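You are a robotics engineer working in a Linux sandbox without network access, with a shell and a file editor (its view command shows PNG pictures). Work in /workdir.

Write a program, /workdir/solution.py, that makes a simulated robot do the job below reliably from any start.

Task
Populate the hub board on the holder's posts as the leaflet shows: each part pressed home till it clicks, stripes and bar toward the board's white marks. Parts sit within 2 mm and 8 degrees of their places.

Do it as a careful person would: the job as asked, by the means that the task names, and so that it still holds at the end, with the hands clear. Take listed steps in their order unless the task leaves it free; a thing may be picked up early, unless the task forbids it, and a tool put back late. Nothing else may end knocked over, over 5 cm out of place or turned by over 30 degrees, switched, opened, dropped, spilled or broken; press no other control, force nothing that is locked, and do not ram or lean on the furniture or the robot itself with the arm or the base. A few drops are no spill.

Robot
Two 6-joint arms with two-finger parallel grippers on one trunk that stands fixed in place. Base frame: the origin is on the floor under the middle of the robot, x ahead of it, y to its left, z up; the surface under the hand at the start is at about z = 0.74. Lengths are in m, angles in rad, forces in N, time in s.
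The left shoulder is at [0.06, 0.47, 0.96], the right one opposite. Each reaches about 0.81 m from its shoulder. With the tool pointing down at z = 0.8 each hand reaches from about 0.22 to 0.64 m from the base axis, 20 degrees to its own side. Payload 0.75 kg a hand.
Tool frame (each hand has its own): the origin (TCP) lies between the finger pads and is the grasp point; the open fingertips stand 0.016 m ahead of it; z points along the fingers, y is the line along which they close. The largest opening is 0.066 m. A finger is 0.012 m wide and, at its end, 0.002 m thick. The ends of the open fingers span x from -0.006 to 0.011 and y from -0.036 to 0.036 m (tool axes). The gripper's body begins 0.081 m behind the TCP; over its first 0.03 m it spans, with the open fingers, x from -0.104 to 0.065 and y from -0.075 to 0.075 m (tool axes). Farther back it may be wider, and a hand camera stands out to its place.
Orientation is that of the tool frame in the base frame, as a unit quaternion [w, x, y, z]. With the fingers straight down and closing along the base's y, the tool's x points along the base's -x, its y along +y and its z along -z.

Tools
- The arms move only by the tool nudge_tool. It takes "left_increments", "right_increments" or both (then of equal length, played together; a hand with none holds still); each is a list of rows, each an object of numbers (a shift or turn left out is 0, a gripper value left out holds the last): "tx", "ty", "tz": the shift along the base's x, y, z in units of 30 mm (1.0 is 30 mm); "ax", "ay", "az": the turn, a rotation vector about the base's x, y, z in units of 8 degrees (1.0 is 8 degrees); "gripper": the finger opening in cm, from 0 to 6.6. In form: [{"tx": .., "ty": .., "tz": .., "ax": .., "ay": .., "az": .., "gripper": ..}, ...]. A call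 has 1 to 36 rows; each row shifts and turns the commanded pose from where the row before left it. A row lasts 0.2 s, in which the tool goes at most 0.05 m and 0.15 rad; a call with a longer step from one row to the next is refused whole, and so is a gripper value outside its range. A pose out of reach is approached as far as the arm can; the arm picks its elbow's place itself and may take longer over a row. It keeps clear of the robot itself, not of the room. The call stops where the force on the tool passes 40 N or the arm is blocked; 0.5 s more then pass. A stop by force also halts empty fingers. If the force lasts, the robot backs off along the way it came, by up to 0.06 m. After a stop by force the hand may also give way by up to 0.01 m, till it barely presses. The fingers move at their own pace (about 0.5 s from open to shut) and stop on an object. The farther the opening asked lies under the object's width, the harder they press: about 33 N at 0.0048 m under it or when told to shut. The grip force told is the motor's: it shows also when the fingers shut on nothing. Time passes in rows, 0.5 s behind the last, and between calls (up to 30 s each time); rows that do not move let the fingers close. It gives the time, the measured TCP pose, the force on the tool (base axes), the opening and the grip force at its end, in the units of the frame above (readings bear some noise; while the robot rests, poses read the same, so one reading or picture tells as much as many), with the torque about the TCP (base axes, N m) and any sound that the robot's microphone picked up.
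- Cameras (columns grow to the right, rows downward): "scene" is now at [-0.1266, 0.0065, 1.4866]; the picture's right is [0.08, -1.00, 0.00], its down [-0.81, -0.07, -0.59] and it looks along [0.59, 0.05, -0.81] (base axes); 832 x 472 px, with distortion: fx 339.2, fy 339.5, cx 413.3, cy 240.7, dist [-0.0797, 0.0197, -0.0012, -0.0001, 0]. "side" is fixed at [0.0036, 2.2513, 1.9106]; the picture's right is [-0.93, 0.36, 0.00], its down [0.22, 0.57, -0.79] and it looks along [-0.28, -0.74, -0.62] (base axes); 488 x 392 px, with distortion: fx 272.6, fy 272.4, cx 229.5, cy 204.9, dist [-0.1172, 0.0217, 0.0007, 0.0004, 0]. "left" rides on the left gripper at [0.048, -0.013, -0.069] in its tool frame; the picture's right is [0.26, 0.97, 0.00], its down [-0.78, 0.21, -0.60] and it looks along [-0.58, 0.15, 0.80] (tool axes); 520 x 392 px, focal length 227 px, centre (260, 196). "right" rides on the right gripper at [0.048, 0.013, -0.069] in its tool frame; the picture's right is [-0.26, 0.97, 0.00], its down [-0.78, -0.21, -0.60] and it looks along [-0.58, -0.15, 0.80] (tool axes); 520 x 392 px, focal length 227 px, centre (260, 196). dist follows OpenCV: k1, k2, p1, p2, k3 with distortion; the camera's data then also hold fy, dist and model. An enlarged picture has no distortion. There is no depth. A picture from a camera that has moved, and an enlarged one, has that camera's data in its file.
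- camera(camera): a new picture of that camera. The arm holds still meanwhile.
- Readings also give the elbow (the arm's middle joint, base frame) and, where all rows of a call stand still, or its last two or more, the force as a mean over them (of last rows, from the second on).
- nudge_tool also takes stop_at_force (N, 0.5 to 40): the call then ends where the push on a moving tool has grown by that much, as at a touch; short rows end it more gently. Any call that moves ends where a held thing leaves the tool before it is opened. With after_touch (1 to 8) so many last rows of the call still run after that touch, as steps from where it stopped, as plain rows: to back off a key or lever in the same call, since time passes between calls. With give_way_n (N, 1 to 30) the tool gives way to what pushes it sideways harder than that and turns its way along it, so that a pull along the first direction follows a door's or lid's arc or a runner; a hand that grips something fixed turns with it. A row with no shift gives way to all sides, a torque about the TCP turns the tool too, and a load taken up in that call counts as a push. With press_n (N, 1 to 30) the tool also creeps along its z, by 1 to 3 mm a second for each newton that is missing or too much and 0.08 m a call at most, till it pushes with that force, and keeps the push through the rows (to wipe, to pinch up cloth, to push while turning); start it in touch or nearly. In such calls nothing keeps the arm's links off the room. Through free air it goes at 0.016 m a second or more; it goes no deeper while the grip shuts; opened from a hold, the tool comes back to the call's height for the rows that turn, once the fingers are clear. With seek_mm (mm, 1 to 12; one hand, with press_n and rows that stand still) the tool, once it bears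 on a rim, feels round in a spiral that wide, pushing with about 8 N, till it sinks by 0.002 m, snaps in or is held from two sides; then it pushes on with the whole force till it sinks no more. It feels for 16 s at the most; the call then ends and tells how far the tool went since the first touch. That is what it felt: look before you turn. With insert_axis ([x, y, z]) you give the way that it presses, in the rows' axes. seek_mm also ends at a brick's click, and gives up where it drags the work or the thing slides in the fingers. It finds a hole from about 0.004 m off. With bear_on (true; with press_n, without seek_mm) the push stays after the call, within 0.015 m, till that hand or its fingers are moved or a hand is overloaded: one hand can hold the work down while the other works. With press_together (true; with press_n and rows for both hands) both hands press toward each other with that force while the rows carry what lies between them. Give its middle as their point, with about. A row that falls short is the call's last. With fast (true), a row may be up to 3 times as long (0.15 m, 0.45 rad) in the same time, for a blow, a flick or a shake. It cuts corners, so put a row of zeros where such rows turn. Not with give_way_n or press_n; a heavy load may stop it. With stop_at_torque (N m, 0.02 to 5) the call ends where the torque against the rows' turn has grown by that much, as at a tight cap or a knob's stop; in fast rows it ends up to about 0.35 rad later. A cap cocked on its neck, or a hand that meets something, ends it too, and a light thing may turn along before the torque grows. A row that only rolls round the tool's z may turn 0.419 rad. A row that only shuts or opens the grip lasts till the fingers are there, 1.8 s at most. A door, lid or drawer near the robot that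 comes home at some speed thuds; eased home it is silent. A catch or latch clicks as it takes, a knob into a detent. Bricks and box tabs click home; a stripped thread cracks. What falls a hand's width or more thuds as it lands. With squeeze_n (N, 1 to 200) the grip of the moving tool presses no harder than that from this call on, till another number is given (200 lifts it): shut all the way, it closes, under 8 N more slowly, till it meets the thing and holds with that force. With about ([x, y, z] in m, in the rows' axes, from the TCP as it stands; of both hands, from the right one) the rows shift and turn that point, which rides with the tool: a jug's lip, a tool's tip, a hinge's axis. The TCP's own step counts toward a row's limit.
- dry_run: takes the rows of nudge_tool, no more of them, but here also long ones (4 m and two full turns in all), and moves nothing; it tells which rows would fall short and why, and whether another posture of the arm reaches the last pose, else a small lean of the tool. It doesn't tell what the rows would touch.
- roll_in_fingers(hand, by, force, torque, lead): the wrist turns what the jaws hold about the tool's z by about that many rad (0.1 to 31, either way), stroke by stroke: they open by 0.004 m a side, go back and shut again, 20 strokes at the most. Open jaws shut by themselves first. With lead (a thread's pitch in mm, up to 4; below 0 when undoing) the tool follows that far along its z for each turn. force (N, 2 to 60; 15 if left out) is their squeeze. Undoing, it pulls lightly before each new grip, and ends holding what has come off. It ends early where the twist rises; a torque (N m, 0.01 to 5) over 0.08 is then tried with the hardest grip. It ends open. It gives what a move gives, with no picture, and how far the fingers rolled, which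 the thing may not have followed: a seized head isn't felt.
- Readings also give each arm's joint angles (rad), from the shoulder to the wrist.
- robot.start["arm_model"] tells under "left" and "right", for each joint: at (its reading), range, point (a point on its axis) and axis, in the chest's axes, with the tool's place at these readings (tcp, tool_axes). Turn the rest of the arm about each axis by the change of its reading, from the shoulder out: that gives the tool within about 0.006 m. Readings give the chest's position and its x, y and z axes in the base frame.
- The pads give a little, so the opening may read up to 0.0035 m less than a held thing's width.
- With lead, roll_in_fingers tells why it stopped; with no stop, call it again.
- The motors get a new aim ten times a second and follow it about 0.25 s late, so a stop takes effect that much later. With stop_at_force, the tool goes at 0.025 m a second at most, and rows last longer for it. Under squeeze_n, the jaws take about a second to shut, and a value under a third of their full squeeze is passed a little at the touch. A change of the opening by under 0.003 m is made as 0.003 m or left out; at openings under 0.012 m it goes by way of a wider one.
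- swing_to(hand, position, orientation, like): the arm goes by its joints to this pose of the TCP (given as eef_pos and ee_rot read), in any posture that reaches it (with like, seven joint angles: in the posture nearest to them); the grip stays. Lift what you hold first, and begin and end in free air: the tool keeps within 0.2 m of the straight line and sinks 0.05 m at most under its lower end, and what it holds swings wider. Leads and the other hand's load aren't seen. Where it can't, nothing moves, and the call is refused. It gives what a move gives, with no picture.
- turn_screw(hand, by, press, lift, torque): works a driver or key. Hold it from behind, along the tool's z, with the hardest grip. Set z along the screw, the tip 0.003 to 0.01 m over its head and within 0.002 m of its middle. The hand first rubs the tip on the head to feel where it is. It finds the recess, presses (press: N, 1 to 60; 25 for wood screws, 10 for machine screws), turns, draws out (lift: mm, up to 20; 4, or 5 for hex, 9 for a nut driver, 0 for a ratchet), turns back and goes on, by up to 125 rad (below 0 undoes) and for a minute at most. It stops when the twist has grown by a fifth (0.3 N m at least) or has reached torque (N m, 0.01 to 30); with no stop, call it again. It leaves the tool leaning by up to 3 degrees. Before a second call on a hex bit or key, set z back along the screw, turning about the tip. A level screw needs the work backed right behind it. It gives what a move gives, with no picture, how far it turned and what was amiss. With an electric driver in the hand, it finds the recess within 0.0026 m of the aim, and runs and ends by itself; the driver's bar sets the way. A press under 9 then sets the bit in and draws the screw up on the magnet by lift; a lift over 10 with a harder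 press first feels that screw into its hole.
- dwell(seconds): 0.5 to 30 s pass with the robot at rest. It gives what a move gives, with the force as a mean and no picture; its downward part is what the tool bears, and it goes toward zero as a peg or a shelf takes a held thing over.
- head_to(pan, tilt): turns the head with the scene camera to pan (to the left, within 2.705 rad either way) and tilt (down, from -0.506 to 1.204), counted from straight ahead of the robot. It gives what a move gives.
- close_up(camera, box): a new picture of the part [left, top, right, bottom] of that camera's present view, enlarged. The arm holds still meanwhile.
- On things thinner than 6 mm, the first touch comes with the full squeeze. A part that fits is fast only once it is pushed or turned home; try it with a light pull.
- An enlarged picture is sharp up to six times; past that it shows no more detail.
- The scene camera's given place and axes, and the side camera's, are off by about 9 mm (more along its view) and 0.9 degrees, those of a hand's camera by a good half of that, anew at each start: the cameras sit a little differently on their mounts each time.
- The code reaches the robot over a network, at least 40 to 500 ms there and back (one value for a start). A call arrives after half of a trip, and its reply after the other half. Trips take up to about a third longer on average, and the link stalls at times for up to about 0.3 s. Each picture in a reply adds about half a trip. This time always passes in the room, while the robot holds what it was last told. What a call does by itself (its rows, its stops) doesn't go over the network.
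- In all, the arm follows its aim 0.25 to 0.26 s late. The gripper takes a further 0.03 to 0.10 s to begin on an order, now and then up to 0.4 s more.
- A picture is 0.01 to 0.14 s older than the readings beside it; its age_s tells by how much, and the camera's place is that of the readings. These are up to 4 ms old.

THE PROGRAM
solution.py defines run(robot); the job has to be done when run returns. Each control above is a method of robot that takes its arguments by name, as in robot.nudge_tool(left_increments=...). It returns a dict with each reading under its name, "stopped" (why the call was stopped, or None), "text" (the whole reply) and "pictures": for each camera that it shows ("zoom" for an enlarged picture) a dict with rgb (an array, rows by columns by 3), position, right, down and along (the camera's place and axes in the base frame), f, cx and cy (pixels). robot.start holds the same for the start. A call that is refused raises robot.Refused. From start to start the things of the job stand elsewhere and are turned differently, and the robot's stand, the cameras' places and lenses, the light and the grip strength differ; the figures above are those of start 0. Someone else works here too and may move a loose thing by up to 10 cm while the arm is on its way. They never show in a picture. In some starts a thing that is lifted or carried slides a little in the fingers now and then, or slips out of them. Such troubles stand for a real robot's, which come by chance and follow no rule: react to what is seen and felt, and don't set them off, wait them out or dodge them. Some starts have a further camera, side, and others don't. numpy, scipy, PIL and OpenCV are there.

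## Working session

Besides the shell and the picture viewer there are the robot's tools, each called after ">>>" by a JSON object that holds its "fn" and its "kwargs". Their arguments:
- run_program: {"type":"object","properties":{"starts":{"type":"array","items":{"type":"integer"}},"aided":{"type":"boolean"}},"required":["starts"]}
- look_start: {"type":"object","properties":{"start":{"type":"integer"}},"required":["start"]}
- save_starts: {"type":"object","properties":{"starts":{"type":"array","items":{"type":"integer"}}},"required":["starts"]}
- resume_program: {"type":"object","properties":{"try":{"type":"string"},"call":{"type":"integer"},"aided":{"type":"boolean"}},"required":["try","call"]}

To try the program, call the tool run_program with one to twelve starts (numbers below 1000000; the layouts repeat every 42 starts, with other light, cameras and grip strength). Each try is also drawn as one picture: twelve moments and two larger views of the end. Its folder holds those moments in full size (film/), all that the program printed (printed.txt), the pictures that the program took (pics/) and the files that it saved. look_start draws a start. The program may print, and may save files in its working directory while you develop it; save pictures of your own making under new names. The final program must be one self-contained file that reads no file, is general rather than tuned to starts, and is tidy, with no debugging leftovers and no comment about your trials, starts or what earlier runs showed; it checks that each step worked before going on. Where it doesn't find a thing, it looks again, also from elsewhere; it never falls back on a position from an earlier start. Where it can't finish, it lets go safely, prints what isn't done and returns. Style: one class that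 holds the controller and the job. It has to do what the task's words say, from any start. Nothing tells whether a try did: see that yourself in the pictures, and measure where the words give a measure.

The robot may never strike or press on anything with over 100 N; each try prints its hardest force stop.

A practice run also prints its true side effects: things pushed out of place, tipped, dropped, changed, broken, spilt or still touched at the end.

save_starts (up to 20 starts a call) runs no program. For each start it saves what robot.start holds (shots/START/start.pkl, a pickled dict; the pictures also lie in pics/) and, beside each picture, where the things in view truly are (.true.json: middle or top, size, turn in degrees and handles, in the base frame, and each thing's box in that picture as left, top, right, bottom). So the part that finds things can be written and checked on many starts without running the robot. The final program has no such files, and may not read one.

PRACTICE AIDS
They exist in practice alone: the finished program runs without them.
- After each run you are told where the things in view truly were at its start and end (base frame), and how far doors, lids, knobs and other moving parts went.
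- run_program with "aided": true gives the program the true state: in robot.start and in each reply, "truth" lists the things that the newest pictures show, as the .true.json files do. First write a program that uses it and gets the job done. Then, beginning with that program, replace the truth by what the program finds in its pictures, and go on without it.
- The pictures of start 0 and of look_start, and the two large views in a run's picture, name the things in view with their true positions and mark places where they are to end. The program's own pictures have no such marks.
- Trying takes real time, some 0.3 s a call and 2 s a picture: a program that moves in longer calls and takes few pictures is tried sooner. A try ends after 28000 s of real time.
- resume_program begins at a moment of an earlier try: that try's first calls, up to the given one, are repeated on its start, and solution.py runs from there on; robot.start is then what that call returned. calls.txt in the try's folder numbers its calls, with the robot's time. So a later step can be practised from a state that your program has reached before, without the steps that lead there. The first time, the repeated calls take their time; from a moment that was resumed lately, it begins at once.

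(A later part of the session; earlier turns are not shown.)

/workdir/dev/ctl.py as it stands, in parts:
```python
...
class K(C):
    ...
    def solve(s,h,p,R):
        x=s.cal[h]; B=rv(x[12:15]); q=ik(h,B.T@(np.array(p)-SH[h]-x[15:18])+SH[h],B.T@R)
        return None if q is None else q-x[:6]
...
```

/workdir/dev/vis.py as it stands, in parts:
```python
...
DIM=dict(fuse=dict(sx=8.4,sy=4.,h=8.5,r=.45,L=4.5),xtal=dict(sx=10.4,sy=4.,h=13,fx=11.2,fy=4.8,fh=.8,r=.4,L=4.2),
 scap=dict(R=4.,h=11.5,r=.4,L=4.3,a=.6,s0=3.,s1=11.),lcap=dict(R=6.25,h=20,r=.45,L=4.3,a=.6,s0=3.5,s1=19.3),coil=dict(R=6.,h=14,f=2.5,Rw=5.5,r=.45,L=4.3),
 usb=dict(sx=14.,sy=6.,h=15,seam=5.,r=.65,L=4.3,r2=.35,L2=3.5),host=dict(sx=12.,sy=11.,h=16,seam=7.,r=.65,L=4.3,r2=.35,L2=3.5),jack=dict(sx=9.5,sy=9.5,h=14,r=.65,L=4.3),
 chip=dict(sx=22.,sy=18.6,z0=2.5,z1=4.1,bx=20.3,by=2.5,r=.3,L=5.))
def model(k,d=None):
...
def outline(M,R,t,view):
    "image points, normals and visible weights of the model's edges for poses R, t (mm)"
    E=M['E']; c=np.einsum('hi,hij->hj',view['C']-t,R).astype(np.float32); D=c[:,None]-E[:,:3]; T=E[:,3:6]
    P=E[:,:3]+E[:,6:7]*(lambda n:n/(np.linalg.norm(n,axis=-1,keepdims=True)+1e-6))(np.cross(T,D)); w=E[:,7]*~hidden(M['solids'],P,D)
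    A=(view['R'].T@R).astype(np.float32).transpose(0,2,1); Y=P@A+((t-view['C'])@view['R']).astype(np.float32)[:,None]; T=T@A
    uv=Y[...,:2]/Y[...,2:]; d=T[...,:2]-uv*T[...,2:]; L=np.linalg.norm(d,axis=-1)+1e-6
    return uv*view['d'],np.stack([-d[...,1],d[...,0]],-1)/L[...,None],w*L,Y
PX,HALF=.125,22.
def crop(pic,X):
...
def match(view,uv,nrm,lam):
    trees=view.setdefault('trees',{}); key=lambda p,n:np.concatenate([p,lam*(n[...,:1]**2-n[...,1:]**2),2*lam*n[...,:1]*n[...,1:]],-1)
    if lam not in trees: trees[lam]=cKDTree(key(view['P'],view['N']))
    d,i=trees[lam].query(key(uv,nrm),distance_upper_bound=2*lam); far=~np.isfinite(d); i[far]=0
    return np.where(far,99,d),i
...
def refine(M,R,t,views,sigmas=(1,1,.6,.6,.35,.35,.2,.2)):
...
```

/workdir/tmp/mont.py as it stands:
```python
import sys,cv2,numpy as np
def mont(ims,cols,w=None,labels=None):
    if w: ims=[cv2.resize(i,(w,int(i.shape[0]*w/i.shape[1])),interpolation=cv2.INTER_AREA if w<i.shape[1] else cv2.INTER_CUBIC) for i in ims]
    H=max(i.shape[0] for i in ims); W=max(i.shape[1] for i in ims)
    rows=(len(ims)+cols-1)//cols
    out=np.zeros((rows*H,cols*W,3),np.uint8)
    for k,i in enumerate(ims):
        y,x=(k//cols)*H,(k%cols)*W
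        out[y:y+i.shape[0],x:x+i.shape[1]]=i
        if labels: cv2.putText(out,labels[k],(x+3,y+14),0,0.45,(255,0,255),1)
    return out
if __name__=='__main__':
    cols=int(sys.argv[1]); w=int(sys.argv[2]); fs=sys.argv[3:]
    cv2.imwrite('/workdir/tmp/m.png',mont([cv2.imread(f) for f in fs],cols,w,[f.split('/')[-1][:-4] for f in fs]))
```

```bash
cd /workdir; cat dev/vis.py tmp/f1.py; cat solution.py
```

```text
import numpy as np, cv2
from scipy.spatial.transform import Rotation as Rot
from scipy.spatial import cKDTree
from scipy import sparse
X_,Y_,Z_=np.eye(3)
def unit(v): v=np.asarray(v,float); return v/np.linalg.norm(v,axis=-1,keepdims=True)
def rv(w): return Rot.from_rotvec(w).as_matrix()

# edge rows: x y z, tangent, limb radius, weight
def line(a,b,w=1.,r=0.,step=1.):
    a,b=np.array(a,float),np.array(b,float); L=np.linalg.norm(b-a); n=max(1,round(L/step)); t=(np.arange(n)+.5)/n
    return np.c_[a+t[:,None]*(b-a),np.tile((b-a)/L,(n,1)),np.full(n,r),np.full(n,w*L/n)]
def rect(sx,sy,z,w=1.,x=0,y=0):
    c=[(x+i*sx/2,y+j*sy/2,z) for i,j in((-1,-1),(1,-1),(1,1),(-1,1))]
    return np.vstack([line(c[i-1],c[i],w,step=1.4) for i in range(4)])
def box(sx,sy,z0,z1,w=1.,x=0,y=0):
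    return np.vstack([rect(sx,sy,z,w,x,y) for z in(z0,z1)]+[line((x+i*sx/2,y+j*sy/2,z0),(x+i*sx/2,y+j*sy/2,z1),w,step=1.4) for i in(-1,1) for j in(-1,1)])
def ring(r,z,w=1.,x=0,a0=0,a1=2*np.pi):
    n=round(r*(a1-a0)/1.2); a=a0+(np.arange(n)+.5)*(a1-a0)/n; c,s=np.cos(a),np.sin(a)
    return np.c_[x+r*c,r*s,np.full(n,z),-s,c,0*a,0*a,np.full(n,w*r*(a1-a0)/n)]
def limbs(r,z0,z1,w=1.,x=0,y=0): return np.vstack([line((x,y,z0),(x,y,z1),w,s*r) for s in(-1,1)])
def pins(P,r,L,w=1.5):
    out=[]
    for x,y in P:
        e=limbs(r,-L+.4,-.3,w,x,y); e[:,6]*=np.clip((e[:,2]+L)/2.2+.25,0,1); out.append(e)
    return np.vstack(out)
DIM=dict(fuse=dict(sx=8.4,sy=4.,h=8.5,r=.45,L=4.5),xtal=dict(sx=10.4,sy=4.,h=13,fx=11.2,fy=4.8,fh=.8,r=.4,L=4.2),
 scap=dict(R=4.,h=11.5,r=.4,L=4.3,a=.6,s0=3.,s1=11.),lcap=dict(R=6.25,h=20,r=.45,L=4.3,a=.6,s0=3.5,s1=19.3),coil=dict(R=6.,h=14,f=2.5,Rw=5.5,r=.45,L=4.3),
 usb=dict(sx=14.,sy=6.,h=15,seam=5.,r=.65,L=4.3,r2=.35,L2=3.5),host=dict(sx=12.,sy=11.,h=16,seam=7.,r=.65,L=4.3,r2=.35,L2=3.5),jack=dict(sx=9.5,sy=9.5,h=14,r=.65,L=4.3),
 chip=dict(sx=22.,sy=18.6,z0=2.5,z1=4.1,bx=20.3,by=2.5,r=.3,L=5.))
def model(k,d=None):
    d=type('D',(),d or DIM[k]); E=[]; solids=[]
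    if k in('fuse','usb','host','jack'):
        E+=[box(d.sx,d.sy,0,d.h)]; solids=[(0,0,0,d.h,d.sx/2,d.sy/2)]
        P={'fuse':[(-2.54,0),(2.54,0)],'usb':[(-6.5,0),(6.5,0)],'host':[(-5.4,0),(5.4,0)],'jack':[(-3.2,0),(3.2,0),(0,3.2)]}[k]; E+=[pins(P,d.r,d.L)]
        if k=='usb': E+=[pins([(x,2) for x in(-3.5,-1,1,3.5)],d.r2,d.L2),rect(d.sx,d.sy,d.seam,.3)]
        if k=='host': E+=[pins([(x,y) for x in(-1.25,1.25) for y in(1.2,3.4)],d.r2,d.L2),rect(d.sx,d.sy,d.seam,.3)]
    if k=='xtal':
        for sx,sy,z,w in((d.sx,d.sy,d.h,1),(d.fx,d.fy,0,1),(d.fx,d.fy,d.fh,.5)):
            c=(sx-sy)/2; E+=[line((-c,s*sy/2,z),(c,s*sy/2,z),w) for s in(-1,1)]+[ring(sy/2,z,w,c,-np.pi/2,np.pi/2),ring(sy/2,z,w,-c,np.pi/2,1.5*np.pi)]
        c=(d.sx-d.sy)/2; E+=[limbs(d.sy/2,d.fh,d.h,1,s*c) for s in(-1,1)]+[pins([(-2.44,0),(2.44,0)],d.r,d.L)]
        solids=[(0,0,0,d.h,c+.2,d.sy/2),(c,0,0,d.h,d.sy/2,0),(-c,0,0,d.h,d.sy/2,0)]
    if k in('scap','lcap'):
        p=1.75 if k=='scap' else 2.5
        E+=[limbs(d.R,2.5,d.h-.3),ring(d.R-.2,d.h-.1),ring(d.R-.25,.15),pins([(-p,0),(p,0)],d.r,d.L)]
        E+=[line((d.R*np.cos(d.a),s*d.R*np.sin(d.a),d.s0),(d.R*np.cos(d.a),s*d.R*np.sin(d.a),d.s1)) for s in(-1,1)]+[ring(d.R,z,1,0,-d.a,d.a) for z in(d.s0,d.s1)]
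        solids=[(0,0,.3,d.h-.2,d.R-.2,0)]
    if k=='coil':
        E+=[ring(d.R,0),ring(d.R,d.h),ring(d.R,d.f),ring(d.R,d.h-d.f),limbs(d.R,0,d.f),limbs(d.R,d.h-d.f,d.h),limbs(d.Rw,d.f,d.h-d.f,.5),pins([(-3.75,0),(3.75,0)],d.r,d.L,2.5)]
        solids=[(0,0,0,d.f,d.R,0),(0,0,d.h-d.f,d.h,d.R,0),(0,0,0,d.h,d.Rw,0)]
    if k=='chip':
        E+=[box(d.sx,d.sy,d.z0,d.z1)]+[box(d.bx,d.by,0,d.z0,.6,0,s*7.62) for s in(-1,1)]+[pins([(2.54*(i-3.5),s*7.62) for i in range(8) for s in(-1,1)],d.r,d.L,.4)]
        solids=[(0,0,d.z0,d.z1,d.sx/2,d.sy/2)]+[(0,s*7.62,0,d.z0,d.bx/2,d.by/2) for s in(-1,1)]
    E=np.vstack(E); return dict(E=E.astype(np.float32),solids=solids,mid=np.array([0,0,(E[:,2].max()-d.L)/2]))

def hidden(solids,P,D):
    "whether rays from P along D run into a solid"
    out=np.zeros(P.shape[:-1],bool); D=np.where(np.abs(D)<1e-6,1e-6,D); I=1/D; m=.12
    for x,y,z0,z1,a,b in solids:
        t0,t1=(z0+m-P[...,2])*I[...,2],(z1-m-P[...,2])*I[...,2]; lo,hi=np.minimum(t0,t1),np.maximum(t0,t1)
        px,py=P[...,0]-x,P[...,1]-y
        if b:
            for p,s,i in((px,a-m,I[...,0]),(py,b-m,I[...,1])):
                c,w=-p*i,s*np.abs(i); lo,hi=np.maximum(lo,c-w),np.minimum(hi,c+w)
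        else:
            A=D[...,0]**2+D[...,1]**2; c=-(px*D[...,0]+py*D[...,1])/A; w2=c*c-(px*px+py*py-(a-m)**2)/A
            w=np.where(w2>0,np.sqrt(np.abs(w2)),-1); lo,hi=np.maximum(lo,c-w),np.minimum(hi,c+w)
        out|=(hi>lo)&(hi>0)
    return out
def outline(M,R,t,view):
    "image points, normals and visible weights of the model's edges for poses R, t (mm)"
    E=M['E']; c=np.einsum('hi,hij->hj',view['C']-t,R).astype(np.float32); D=c[:,None]-E[:,:3]; T=E[:,3:6]
    P=E[:,:3]+E[:,6:7]*(lambda n:n/(np.linalg.norm(n,axis=-1,keepdims=True)+1e-6))(np.cross(T,D)); w=E[:,7]*~hidden(M['solids'],P,D)
    A=(view['R'].T@R).astype(np.float32).transpose(0,2,1); Y=P@A+((t-view['C'])@view['R']).astype(np.float32)[:,None]; T=T@A
    uv=Y[...,:2]/Y[...,2:]; d=T[...,:2]-uv*T[...,2:]; L=np.linalg.norm(d,axis=-1)+1e-6
    return uv*view['d'],np.stack([-d[...,1],d[...,0]],-1)/L[...,None],w*L,Y
PX,HALF=.125,22.
def crop(pic,X):
    "view centred on X (mm), with sub-pixel edge elements in mm"
    C=pic['position']*1e3; Rc=np.c_[pic['right'],pic['down'],pic['along']]; z=unit(X-C); x=unit(np.cross(Rc[:,1],z)); R=np.c_[x,np.cross(z,x),z]; d=np.linalg.norm(X-C)
    n=int(2*HALF/PX); Kv=np.array([[d/PX,0,n/2-.5],[0,d/PX,n/2-.5],[0,0,1]]); Kp=np.array([[pic['f'],0,pic['cx']-.5],[0,pic['f'],pic['cy']-.5],[0,0,1]])
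    H=Kp@Rc.T@R@np.linalg.inv(Kv); s=pic['f']/(d/PX); src=pic['rgb'].astype(np.float32)
    if s>1.2: src=cv2.GaussianBlur(src,(0,0),.45*s)
    img=cv2.warpPerspective(src,H,(n,n),flags=cv2.INTER_CUBIC|cv2.WARP_INVERSE_MAP,borderMode=cv2.BORDER_REPLICATE)
    ok=cv2.erode(cv2.warpPerspective(np.ones(src.shape[:2],np.uint8),H,(n,n),flags=cv2.INTER_NEAREST|cv2.WARP_INVERSE_MAP),np.ones((7,7)))
    g=cv2.GaussianBlur(np.sqrt(np.maximum(img,0)+8),(0,0),max(.9,.9/s)); gx,gy=(cv2.Sobel(g,-1,a,1-a)/8 for a in(1,0))
    xx,yy,xy=(gx*gx).sum(2),(gy*gy).sum(2),(gx*gy).sum(2); th=.5*np.arctan2(2*xy,xx-yy); m=np.sqrt(np.hypot(xx-yy,2*xy))
    v,u=np.nonzero((m>.03)&(ok>0)); c,sn=np.cos(th[v,u]),np.sin(th[v,u]); k=max(1,1/s)
    at=lambda o:cv2.remap(m,(np.arange(n,dtype=np.float32)[None]+o*np.cos(th)),(np.arange(n,dtype=np.float32)[:,None]+o*np.sin(th)),cv2.INTER_LINEAR)[v,u]
    a,b,m0=at(-1),at(1),m[v,u]; sharp=(m0-np.minimum(at(-3.5*k),at(3.5*k)))*k; noise=np.median(m)*k
    keep=(m0>a)&(m0>=b)&(sharp>max(.05,3*noise))&(sharp>.45*m0*k); o=((a-b)/(2*(a+b-2*m0)-1e-9))[keep]
    c,sn=c[keep],sn[keep]; P=(np.c_[u[keep]+o*c,v[keep]+o*sn]-n/2+.5)*PX; st=np.clip(sharp[keep]/.25,0,1)**.5
    return dict(C=C,R=R,d=d,img=img,ok=ok,P=P,N=np.c_[c,sn],s=st)
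def match(view,uv,nrm,lam):
    trees=view.setdefault('trees',{}); key=lambda p,n:np.concatenate([p,lam*(n[...,:1]**2-n[...,1:]**2),2*lam*n[...,:1]*n[...,1:]],-1)
    if lam not in trees: trees[lam]=cKDTree(key(view['P'],view['N']))
    d,i=trees[lam].query(key(uv,nrm),distance_upper_bound=2*lam); far=~np.isfinite(d); i[far]=0
    return np.where(far,99,d),i
def seen(view,uv):
    i=np.clip((uv/PX+len(view['ok'])/2).astype(int),0,len(view['ok'])-1); return view['ok'][i[...,1],i[...,0]]
def refine(M,R,t,views,sigmas=(1,1,.6,.6,.35,.35,.2,.2)):
    R,t=R.copy(),t.copy()
    for sg in sigmas:
        A=np.zeros((len(R),6,6)); b=np.zeros((len(R),6)); mid=t+R@M['mid']; hit=tot=0
        for v in views:
            uv,nrm,w,Y=outline(M,R,t,v); w=w*seen(v,uv); k=w>0; d=np.full(w.shape,99.); i=np.zeros(w.shape,int); d[k],i[k]=match(v,uv[k],nrm[k],1.5*sg if sg>.3 else .4)
            e=((v['P'][i]-uv)*nrm).sum(-1); g=np.exp(-.5*(d/sg)**2)*v['s'][i]*w
            n3=np.concatenate([nrm,-(nrm*uv).sum(-1,keepdims=True)/v['d']],-1)*(v['d']/Y[...,2:])@v['R'].T
            J=np.concatenate([np.cross(Y@v['R'].T+v['C']-mid[:,None],n3),n3],-1)
            A+=(J*g[...,None]).transpose(0,2,1)@J; b+=np.einsum('hn,hnj->hj',g*e,J); hit=hit+g.sum(1); tot=tot+w.sum(1)
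        x=np.linalg.solve(A+np.diag([20,20,20,.5,.5,.5]),b[...,None])[...,0]; R=rv(x[:,:3])@R; t=mid+x[:,3:]-R@M['mid']
    return R,t,hit,tot
def search(M,Rs,views,X,reach=4.5,top=24):
    "best poses among the rotations Rs with the part's middle near X"
    cell=.75; k=int(reach/cell); n=int(2*HALF/cell); S=0; t=X-Rs@M['mid']; g=np.arange(-k,k+1)
    G=np.stack(np.meshgrid(g,g,g),-1).reshape(-1,3); G=G[np.linalg.norm(G,axis=1)<=k]
    for v in views:
        if v.get('reach')!=reach:
            a=np.arange(8)*np.pi/8; c=(np.arange(n)+.5)*cell-HALF; uv=np.stack(np.meshgrid(c,c),-1)
            d,i=match(v,np.broadcast_to(uv,(8,n,n,2)),np.broadcast_to(np.c_[np.cos(a),np.sin(a)][:,None,None],(8,n,n,2)),1.)
            F=np.pad((np.exp(-.5*(d/.75)**2)*v['s'][i]-.3)*seen(v,uv),((0,0),(k,k),(k,k))).astype(np.float32)
            v['reach'],v['F']=reach,np.lib.stride_tricks.sliding_window_view(F,(2*k+1,)*2,(1,2)).reshape(8*n*n,-1)
        uv,nrm,w,_=outline(M,Rs,t,v); h,j=np.nonzero(w); ij=np.clip(((uv[h,j]+HALF)/cell).astype(int),0,n-1)
        b=np.round(np.arctan2(nrm[h,j,1],nrm[h,j,0])*8/np.pi).astype(int)%8
        T=sparse.csr_matrix((w[h,j].astype(np.float32),(h,(b*n+ij[:,1])*n+ij[:,0])),(len(Rs),8*n*n))
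        o=np.round(G@v['R'][:,:2]).astype(int)+k; S=S+(T@v['F'])[:,o[:,1]*(2*k+1)+o[:,0]]
    best=S.max(1); I=[]
    for i in np.argsort(-best)[:40*top]:
        if all(np.sum(Rs[i]*Rs[j])<2.85 for j in I): I.append(i)
        if len(I)==top: break
    return Rs[I],t[I]+G[S[I].argmax(1)]*cell
def draw(M,R,t,v,z=1):
    im=cv2.resize(np.clip(v['img'],0,255).astype(np.uint8)[:,:,::-1],None,fx=z,fy=z,interpolation=cv2.INTER_CUBIC); uv,nrm,w,_=outline(M,R[None],t[None],v); n=len(im)
    for p,d in zip(uv[0][w[0]>0],nrm[0][w[0]>0]):
        a,b=[tuple((((p+s*.3*np.array([-d[1],d[0]]))/PX*z+n/2-.5)*16).astype(int).tolist()) for s in(-1,1)]; cv2.line(im,a,b,(0,255,0),1,cv2.LINE_AA,4)
    return im
import sys; sys.path.insert(0,'dev'); sys.path.insert(0,'tmp')
from vis import *
from mont import mont
import pickle,time
L,P=pickle.load(open('runs/017_start0/log.pkl','rb'))
SETS=[[0,1,4],[5,6,8,9],[10,11,12,13],[15,16,18,19],[21,22,23,24],[25,26,27,28],[30,31,33,34],[35,37,38,39],[40,41,42,44],[50,51,52,53],[56,57,58],[60,61,62,63],[66,67,68,69]]
Rs=Rot.random(6000,random_state=0).as_matrix(); ims=[]; out=[]
for I in SETS:
    k=P[I[0]]['name']; X=P[I[0]]['X']*1e3; t0=time.time(); V=[crop(P[i],X) for i in I]; M=model(k); t1=time.time()
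    R,t=search(M,Rs,V,X); t2=time.time(); R,t,hit,tot=refine(M,R,t,V); s=hit-.25*tot; o=np.argsort(-s); i=o[0]
    print(k,'%.1f %.1f %.1f'%(t1-t0,t2-t1,time.time()-t2),np.round(s[o[:6]]),'frac %.2f'%(hit[i]/tot[i]),np.round(t[i]+R[i]@M['mid']-X,1),np.round(R[i][2],2),'yaw x',np.round(np.degrees(np.arctan2(R[i][1,0],R[i][0,0]))),'z',np.round(np.degrees(np.arctan2(R[i][1,2],R[i][0,2]))))
    ims+=[draw(M,R[i],t[i],v)[56:-56,56:-56] for v in V]+[np.zeros((9,9,3),np.uint8)]*(4-len(V)); out.append((k,I,X,R[i],t[i]))
cv2.imwrite('tmp/m.png',mont(ims,8)); pickle.dump(out,open('tmp/f1.pkl','wb'))
import sys; sys.path.insert(0,'/workdir/dev')
from ctl import *
PARTS=[('usb',.322,.211,.753),('host',.297,.115,.755),('fuse',.344,.031,.752),('jack',.358,.077,.755),('scap',.308,.068,.754),('fuse',.441,.141,.752),
 ('lcap',.326,-.052,.756),('usb',.32,-.006,.753),('xtal',.322,-.084,.752),('scap',.329,-.122,.754),('chip',.259,-.167,.746),('coil',.549,-.161,.756),('usb',.286,-.234,.747),('usb',.477,-.134,.753),('scap',.536,-.104,.754)]
def run(robot):
    c=S(robot); up=np.array([0,0,1e-3])
    c.move('right',np.array([0.35,-0.35,0.95]),aim(200,20,-1))
    for k,*X in PARTS:
        X=np.array(X); h='left' if X[1]>0 else 'right'
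        if k=='lcap': c.move('left',np.array([0.35,0.35,0.95]),aim(160,20,-1))
        a0=np.degrees(np.arctan2(*(SH[h]-X)[1::-1]))
        for az,t,u in((a0,38,1),(a0-60,35,1),(a0+60,35,1),(a0,10,-1),(a0-60,10,-1),(a0+60,10,-1)):
            R=aim(az,t,u); p=X+[0,0,.03]-R[:,0]*.005
            q=c.solve(h,p-R@TIP,R)
            if q is None or q[2]<.9 or abs(q[4])<.15: continue
            if abs(q-c.qc[h]).max()>1.5: c.move(h,c.tip(h)[0]+60*up,c.tip(h)[1]); c.move(h,p+60*up,R)
            c.move(h,p,R); pic=c.shot(h,X,5,name=k); pic['X']=X
        c.move(h,p+60*up,R)
    c.save()
```

```bash
cd /workdir; python - <<'E'
s=open('dev/vis.py').read()
s=s.replace("at=lambda o:cv2.remap(m,(np.arange(n,dtype=np.float32)[None]+o*np.cos(th)),(np.arange(n,dtype=np.float32)[:,None]+o*np.sin(th)),cv2.INTER_LINEAR)[v,u]","at=lambda o:map_coordinates(m,[v+o*sn,u+o*c],order=1)")
s=s.replace("from scipy import sparse","from scipy import sparse\nfrom scipy.ndimage import map_coordinates")
open('dev/vis.py','w').write(s)
E
cat tmp/mont.py; time python tmp/f1.py
```

```text
import sys,cv2,numpy as np
def mont(ims,cols,w=None,labels=None):
    if w: ims=[cv2.resize(i,(w,int(i.shape[0]*w/i.shape[1])),interpolation=cv2.INTER_AREA if w<i.shape[1] else cv2.INTER_CUBIC) for i in ims]
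    H=max(i.shape[0] for i in ims); W=max(i.shape[1] for i in ims)
    rows=(len(ims)+cols-1)//cols
    out=np.zeros((rows*H,cols*W,3),np.uint8)
    for k,i in enumerate(ims):
        y,x=(k//cols)*H,(k%cols)*W
        out[y:y+i.shape[0],x:x+i.shape[1]]=i
        if labels: cv2.putText(out,labels[k],(x+3,y+14),0,0.45,(255,0,255),1)
    return out
if __name__=='__main__':
    cols=int(sys.argv[1]); w=int(sys.argv[2]); fs=sys.argv[3:]
    cv2.imwrite('/workdir/tmp/m.png',mont([cv2.imread(f) for f in fs],cols,w,[f.split('/')[-1][:-4] for f in fs]))
usb 0.1 0.9 0.1 [134. 120. 100.  95.  82.  76.] frac 0.56 [ 0.3 -0.2 -1.4] [-0.02  1.   -0.06] yaw x -118.0 z 152.0
host 0.1 1.1 0.1 [174. 149.  79.  75.  63.  43.] frac 0.56 [-0.2 -0.4 -0.1] [-0.    1.   -0.02] yaw x -147.0 z 123.0
fuse 0.1 0.5 0.0 [93. 92. 92. 92. 90. 89.] frac 0.57 [-0.8  0.5  0.2] [-0.01 -1.   -0.01] yaw x 43.0 z 133.0
jack 0.1 0.7 0.1 [95. 91. 75. 73. 70. 65.] frac 0.47 [-0.2  0.4 -0.7] [ 1.   -0.03 -0.  ] yaw x -120.0 z -39.0
scap 0.1 0.6 0.1 [76. 63. 58. 58. 58. 54.] frac 0.48 [-0.4  0.4 -0.3] [ 0.98 -0.21  0.01] yaw x 57.0 z 150.0
fuse 0.1 0.5 0.1 [94. 94. 93. 93. 93. 93.] frac 0.58 [-0.9 -0.5  0. ] [ 0.03  1.   -0.06] yaw x -165.0 z 105.0
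lcap 0.1 0.9 0.1 [135. 118. 116. 113. 108. 105.] frac 0.50 [-0.6 -1.6 -0.6] [ 0.99 -0.17  0.01] yaw x 33.0 z 127.0
usb 0.1 1.0 0.1 [167. 165. 164. 123.  83.  79.] frac 0.54 [-0.7 -1.6 -0.2] [-0.02  1.   -0.03] yaw x 172.0 z 82.0
xtal 0.1 0.9 0.1 [101. 101.  97.  87.  86.  83.] frac 0.57 [-0.2 -1.3  0.3] [ 0.03  1.   -0.04] yaw x -12.0 z -102.0
chip 0.1 2.8 0.2 [223. 205. 192. 130. 125. 118.] frac 0.52 [-1.  -0.8 -1. ] [-0.06  0.09 -0.99] yaw x 103.0 z -22.0
coil 0.1 0.8 0.1 [124. 115. 110. 109.  98.  97.] frac 0.62 [-0.4 -1.5 -0.9] [ 0.99 -0.12 -0.01] yaw x 40.0 z 127.0
usb 0.1 1.0 0.1 [119.  81.  75.  72.  66.  50.] frac 0.48 [-0.6 -1.4 -1. ] [ 1.    0.   -0.02] yaw x 3.0 z -8.0
usb 0.1 1.0 0.1 [108. 103.  94.  92.  76.  67.] frac 0.44 [-0.1 -0.8 -0.5] [-0.03  1.   -0.  ] yaw x -35.0 z -125.0
real	0m15.779s
user	0m14.938s
sys	0m1.069s
```

View /workdir/tmp/m.png

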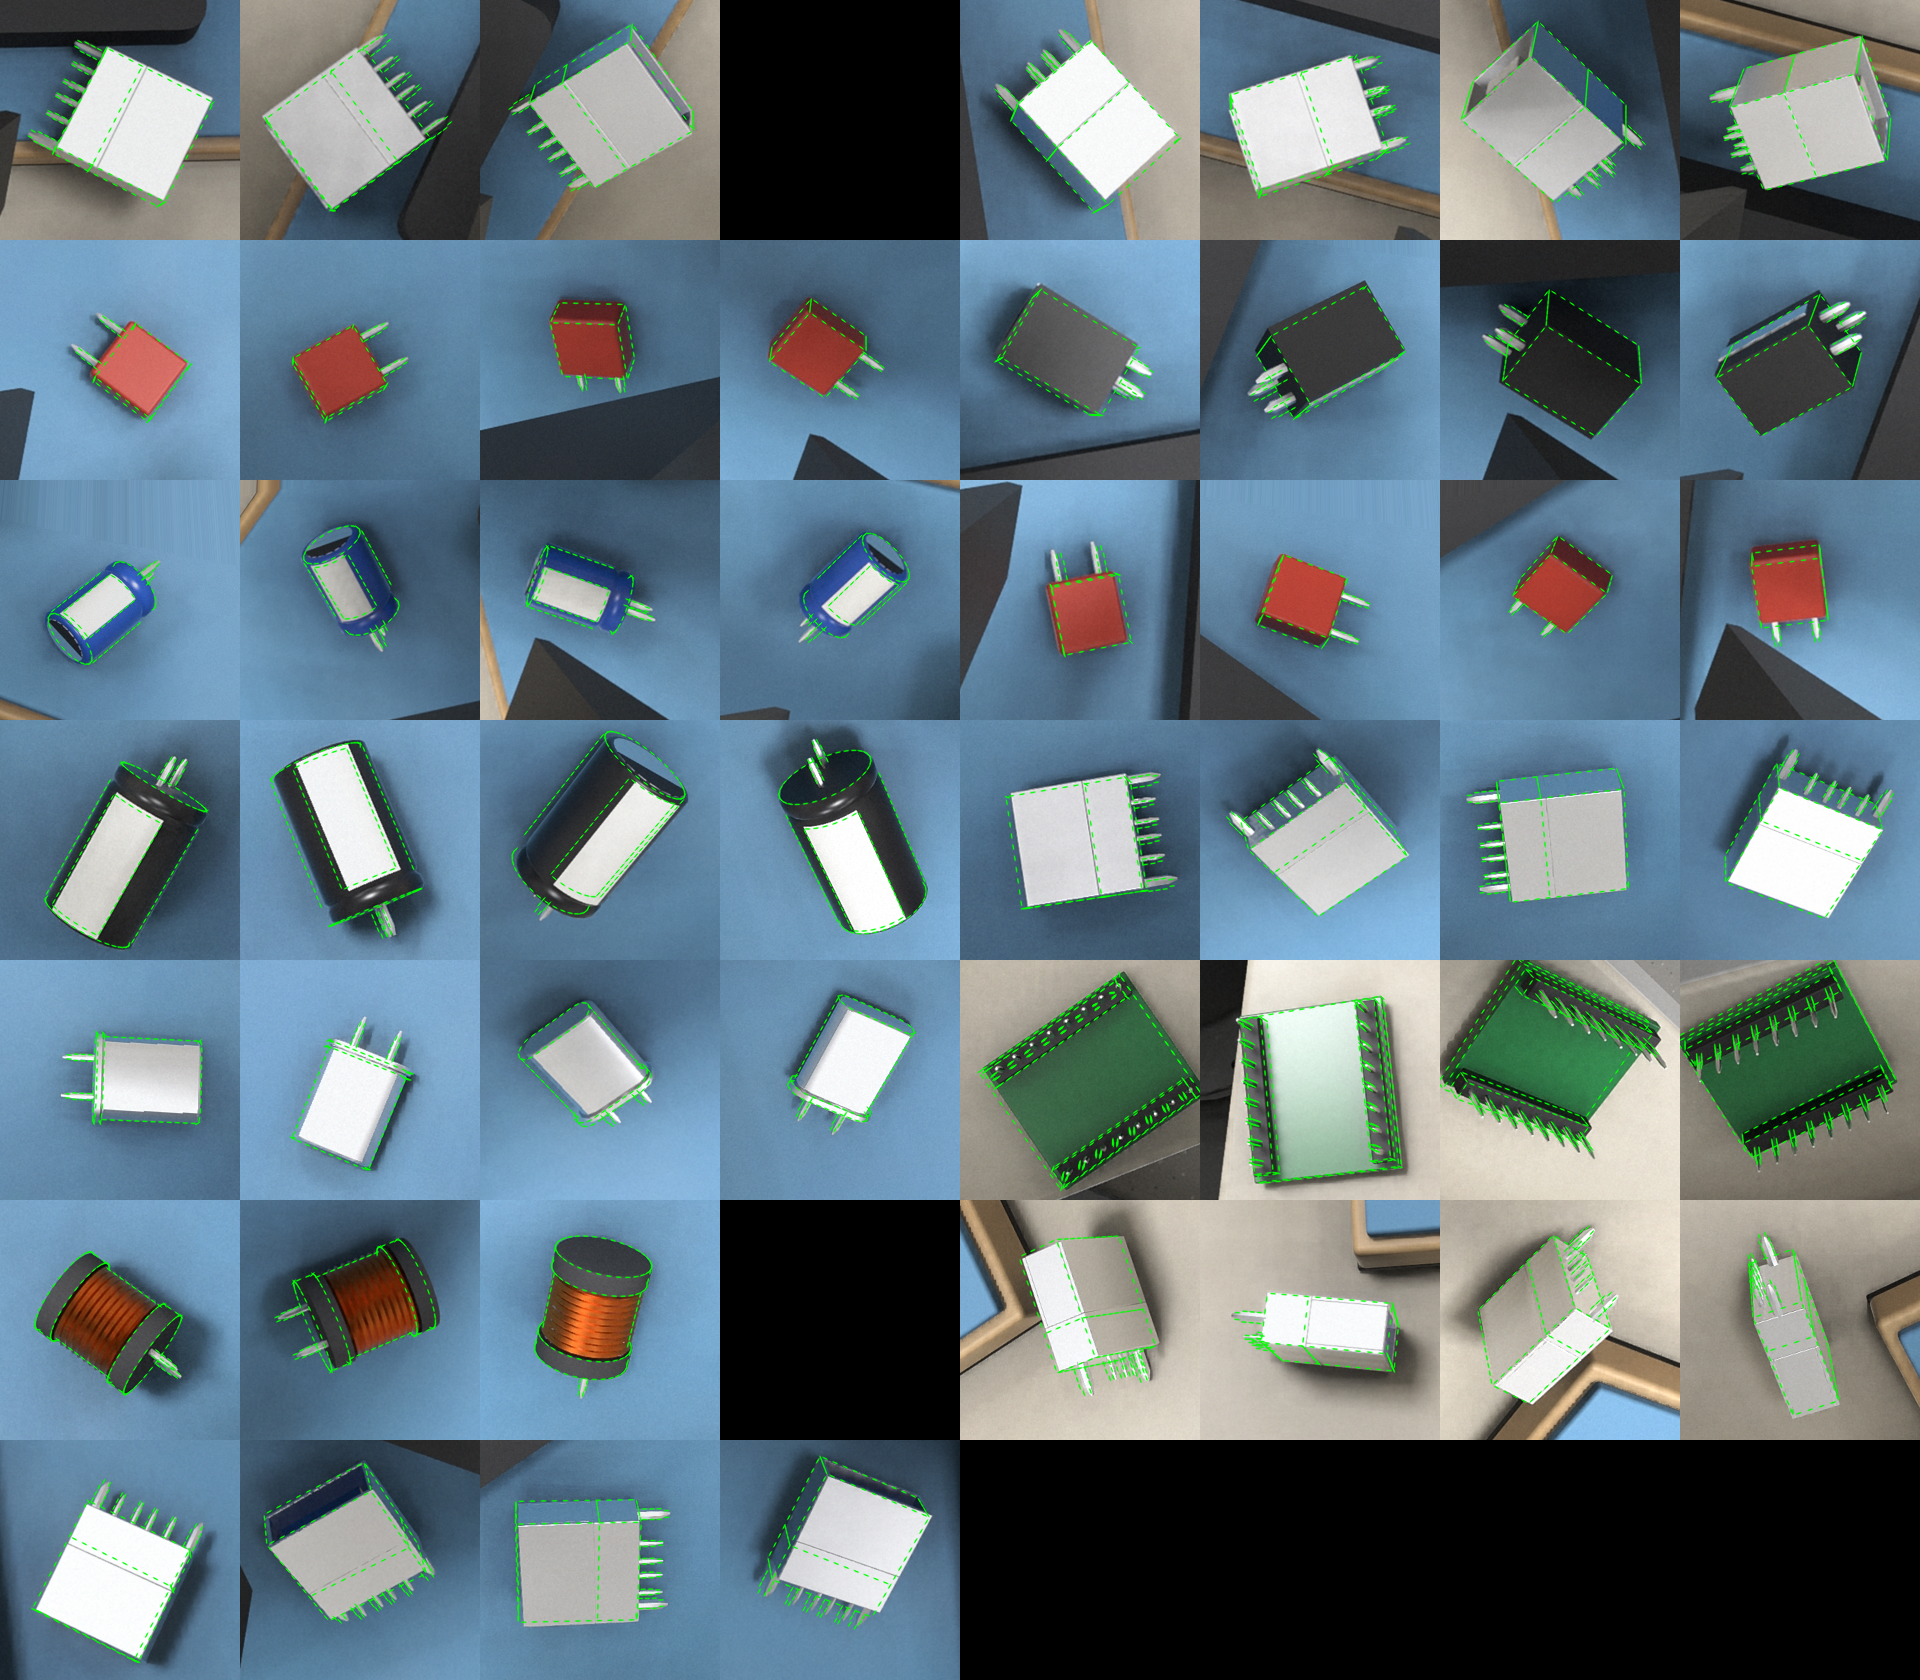

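```bash
cd /workdir; cat > tmp/f2.py <<'E'
import sys; sys.path.insert(0,'dev'); sys.path.insert(0,'tmp')
from vis import *
import vis,pickle
from mont import mont
L,P=pickle.load(open('runs/017_start0/log.pkl','rb'))
F=pickle.load(open('tmp/f1.pkl','rb'))
sets=[[k,[crop(P[i],X) for i in I],R,t] for k,I,X,R,t in F]
def shift(M,R,t,v,sg):
    uv,nrm,w,Y=outline(M,R[None],t[None],v); k=w>0; d,i=match(v,uv[k],nrm[k],.4); e=((v['P'][i]-uv[k])*nrm[k]).sum(-1); g=np.exp(-.5*(d/sg)**2)*v['s'][i]*w[k]
    n=nrm[k]; x=np.linalg.solve((n*g[:,None]).T@n+np.eye(2)*8,(g*e)@n); v['C']=v['C']-v['R'][:,:2]@x; v['off']=v.get('off',0)+x
def score(k,d,sg):
    M=model(k,d); s=0;T=0
    for S in sets:
        if S[0]==k:
            R,t,hit,tot=refine(M,S[2][None],S[3][None],S[1],(sg,)*3); s+=hit[0]; T+=tot[0]
    return s/T
D={k:dict(v) for k,v in DIM.items()}
D['usb']['seam']=5.7; D['scap']['s0']=3.5; D['lcap']['s0']=4.3
for k in D:
    for sg,st in((.35,.3),(.25,.15),(.18,.08),(.15,.05),(.15,.03)):
        for S in sets:
            if S[0]==k:
                M=model(k,D[k]); R,t,_,_=refine(M,S[2][None],S[3][None],S[1],(sg,)*4); S[2],S[3]=R[0],t[0]
                for v in S[1]: shift(M,S[2],S[3],v,sg)
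        b=score(k,D[k],sg)
        for n in D[k]:
            if n in('L','L2'): continue
            for sgn in(1,-1):
                for it in range(4):
                    d=dict(D[k]); d[n]+=sgn*st*(.15 if n=='a' else .4 if n in('r','r2') else 1); s=score(k,d,sg)
                    if s>b: b=s; D[k]=d
                    else: break
    print(k,'%.2f'%b,{n:round(v,2) for n,v in D[k].items()},[np.round(np.linalg.norm(v['off']),2).item() for S in sets if S[0]==k for v in S[1]])
pickle.dump((D,sets),open('tmp/f2.pkl','wb'))
E
time python tmp/f2.py
```

```text
fuse 0.74 {'sx': 8.3, 'sy': 3.92, 'h': 8.75, 'r': 0.36, 'L': 4.5} [0.37, 0.27, 0.33, 0.29, 0.31, 0.18, 0.21, 0.36]
xtal 0.58 {'sx': 10.39, 'sy': 4.13, 'h': 13.05, 'fx': 9.96, 'fy': 3.9, 'fh': 0.73, 'r': 0.36, 'L': 4.2} [0.15, 0.24, 0.1, 0.15]
scap 0.69 {'R': 3.85, 'h': 12.5, 'r': 0.34, 'L': 4.3, 'a': 0.61, 's0': 2.85, 's1': 11.48} [0.3, 0.31, 0.2, 0.41]
lcap 0.67 {'R': 6.1, 'h': 20.26, 'r': 0.39, 'L': 4.3, 'a': 0.6, 's0': 5.02, 's1': 19.72} [0.25, 0.39, 0.28, 0.18]
coil 0.71 {'R': 6.02, 'h': 14.0, 'f': 2.55, 'Rw': 5.68, 'r': 0.42, 'L': 4.3} [0.21, 0.47, 0.14]
usb 0.72 {'sx': 14.22, 'sy': 6.2, 'h': 14.5, 'seam': 5.58, 'r': 0.53, 'L': 4.3, 'r2': 0.29, 'L2': 3.5} [0.19, 0.4, 0.15, 0.43, 0.3, 0.14, 0.11, 0.38, 0.05, 0.24, 0.51, 0.36, 0.37, 0.36, 0.54]
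host 0.67 {'sx': 12.03, 'sy': 10.8, 'h': 15.57, 'seam': 6.93, 'r': 0.58, 'L': 4.3, 'r2': 0.33, 'L2': 3.5} [0.42, 0.37, 0.17, 0.13]
jack 0.57 {'sx': 9.57, 'sy': 10.1, 'h': 14.13, 'r': 0.56, 'L': 4.3} [0.39, 0.06, 0.26, 0.08]
chip 0.61 {'sx': 21.93, 'sy': 19.0, 'z0': 2.3, 'z1': 3.91, 'bx': 20.32, 'by': 2.53, 'r': 0.0, 'L': 5.0} [0.25, 0.05, 0.29, 0.16]
real	0m7.399s
user	0m7.224s
sys	0m0.460s
```

```bash
cd /workdir; cat > tmp/f3.py <<'E'
import sys; sys.path.insert(0,'dev'); sys.path.insert(0,'tmp')
from vis import *
import pickle
from mont import mont
D,sets=pickle.load(open('tmp/f2.pkl','rb'))
ims=[]
for si,vi in((1,1),(1,3),(3,2),(3,3),(4,2),(4,3),(5,0),(6,2),(6,3),(7,1),(8,0),(8,2),(9,3),(10,1),(12,1)):
    k,V,R,t=sets[si]; v=V[vi]; M=model(k,D[k])
    im=cv2.resize(np.clip(255*(np.maximum(v['img'],0)/255)**.7,0,255).astype(np.uint8)[:,:,::-1],None,fx=1.6,fy=1.6,interpolation=cv2.INTER_CUBIC); uv,nrm,w,_=outline(M,R[None],t[None],v); n=len(im)
    for p in uv[0][w[0]>0]: a=np.round(p/PX*1.6+n/2-.5).astype(int); im[a[1],a[0]]=(0,255,0) if k!='chip' else (0,0,255)
    ims.append(im[90:-90,90:-90])
cv2.imwrite('tmp/m.png',mont(ims,5))
E
python tmp/f3.py
```

```text
(no output)
```

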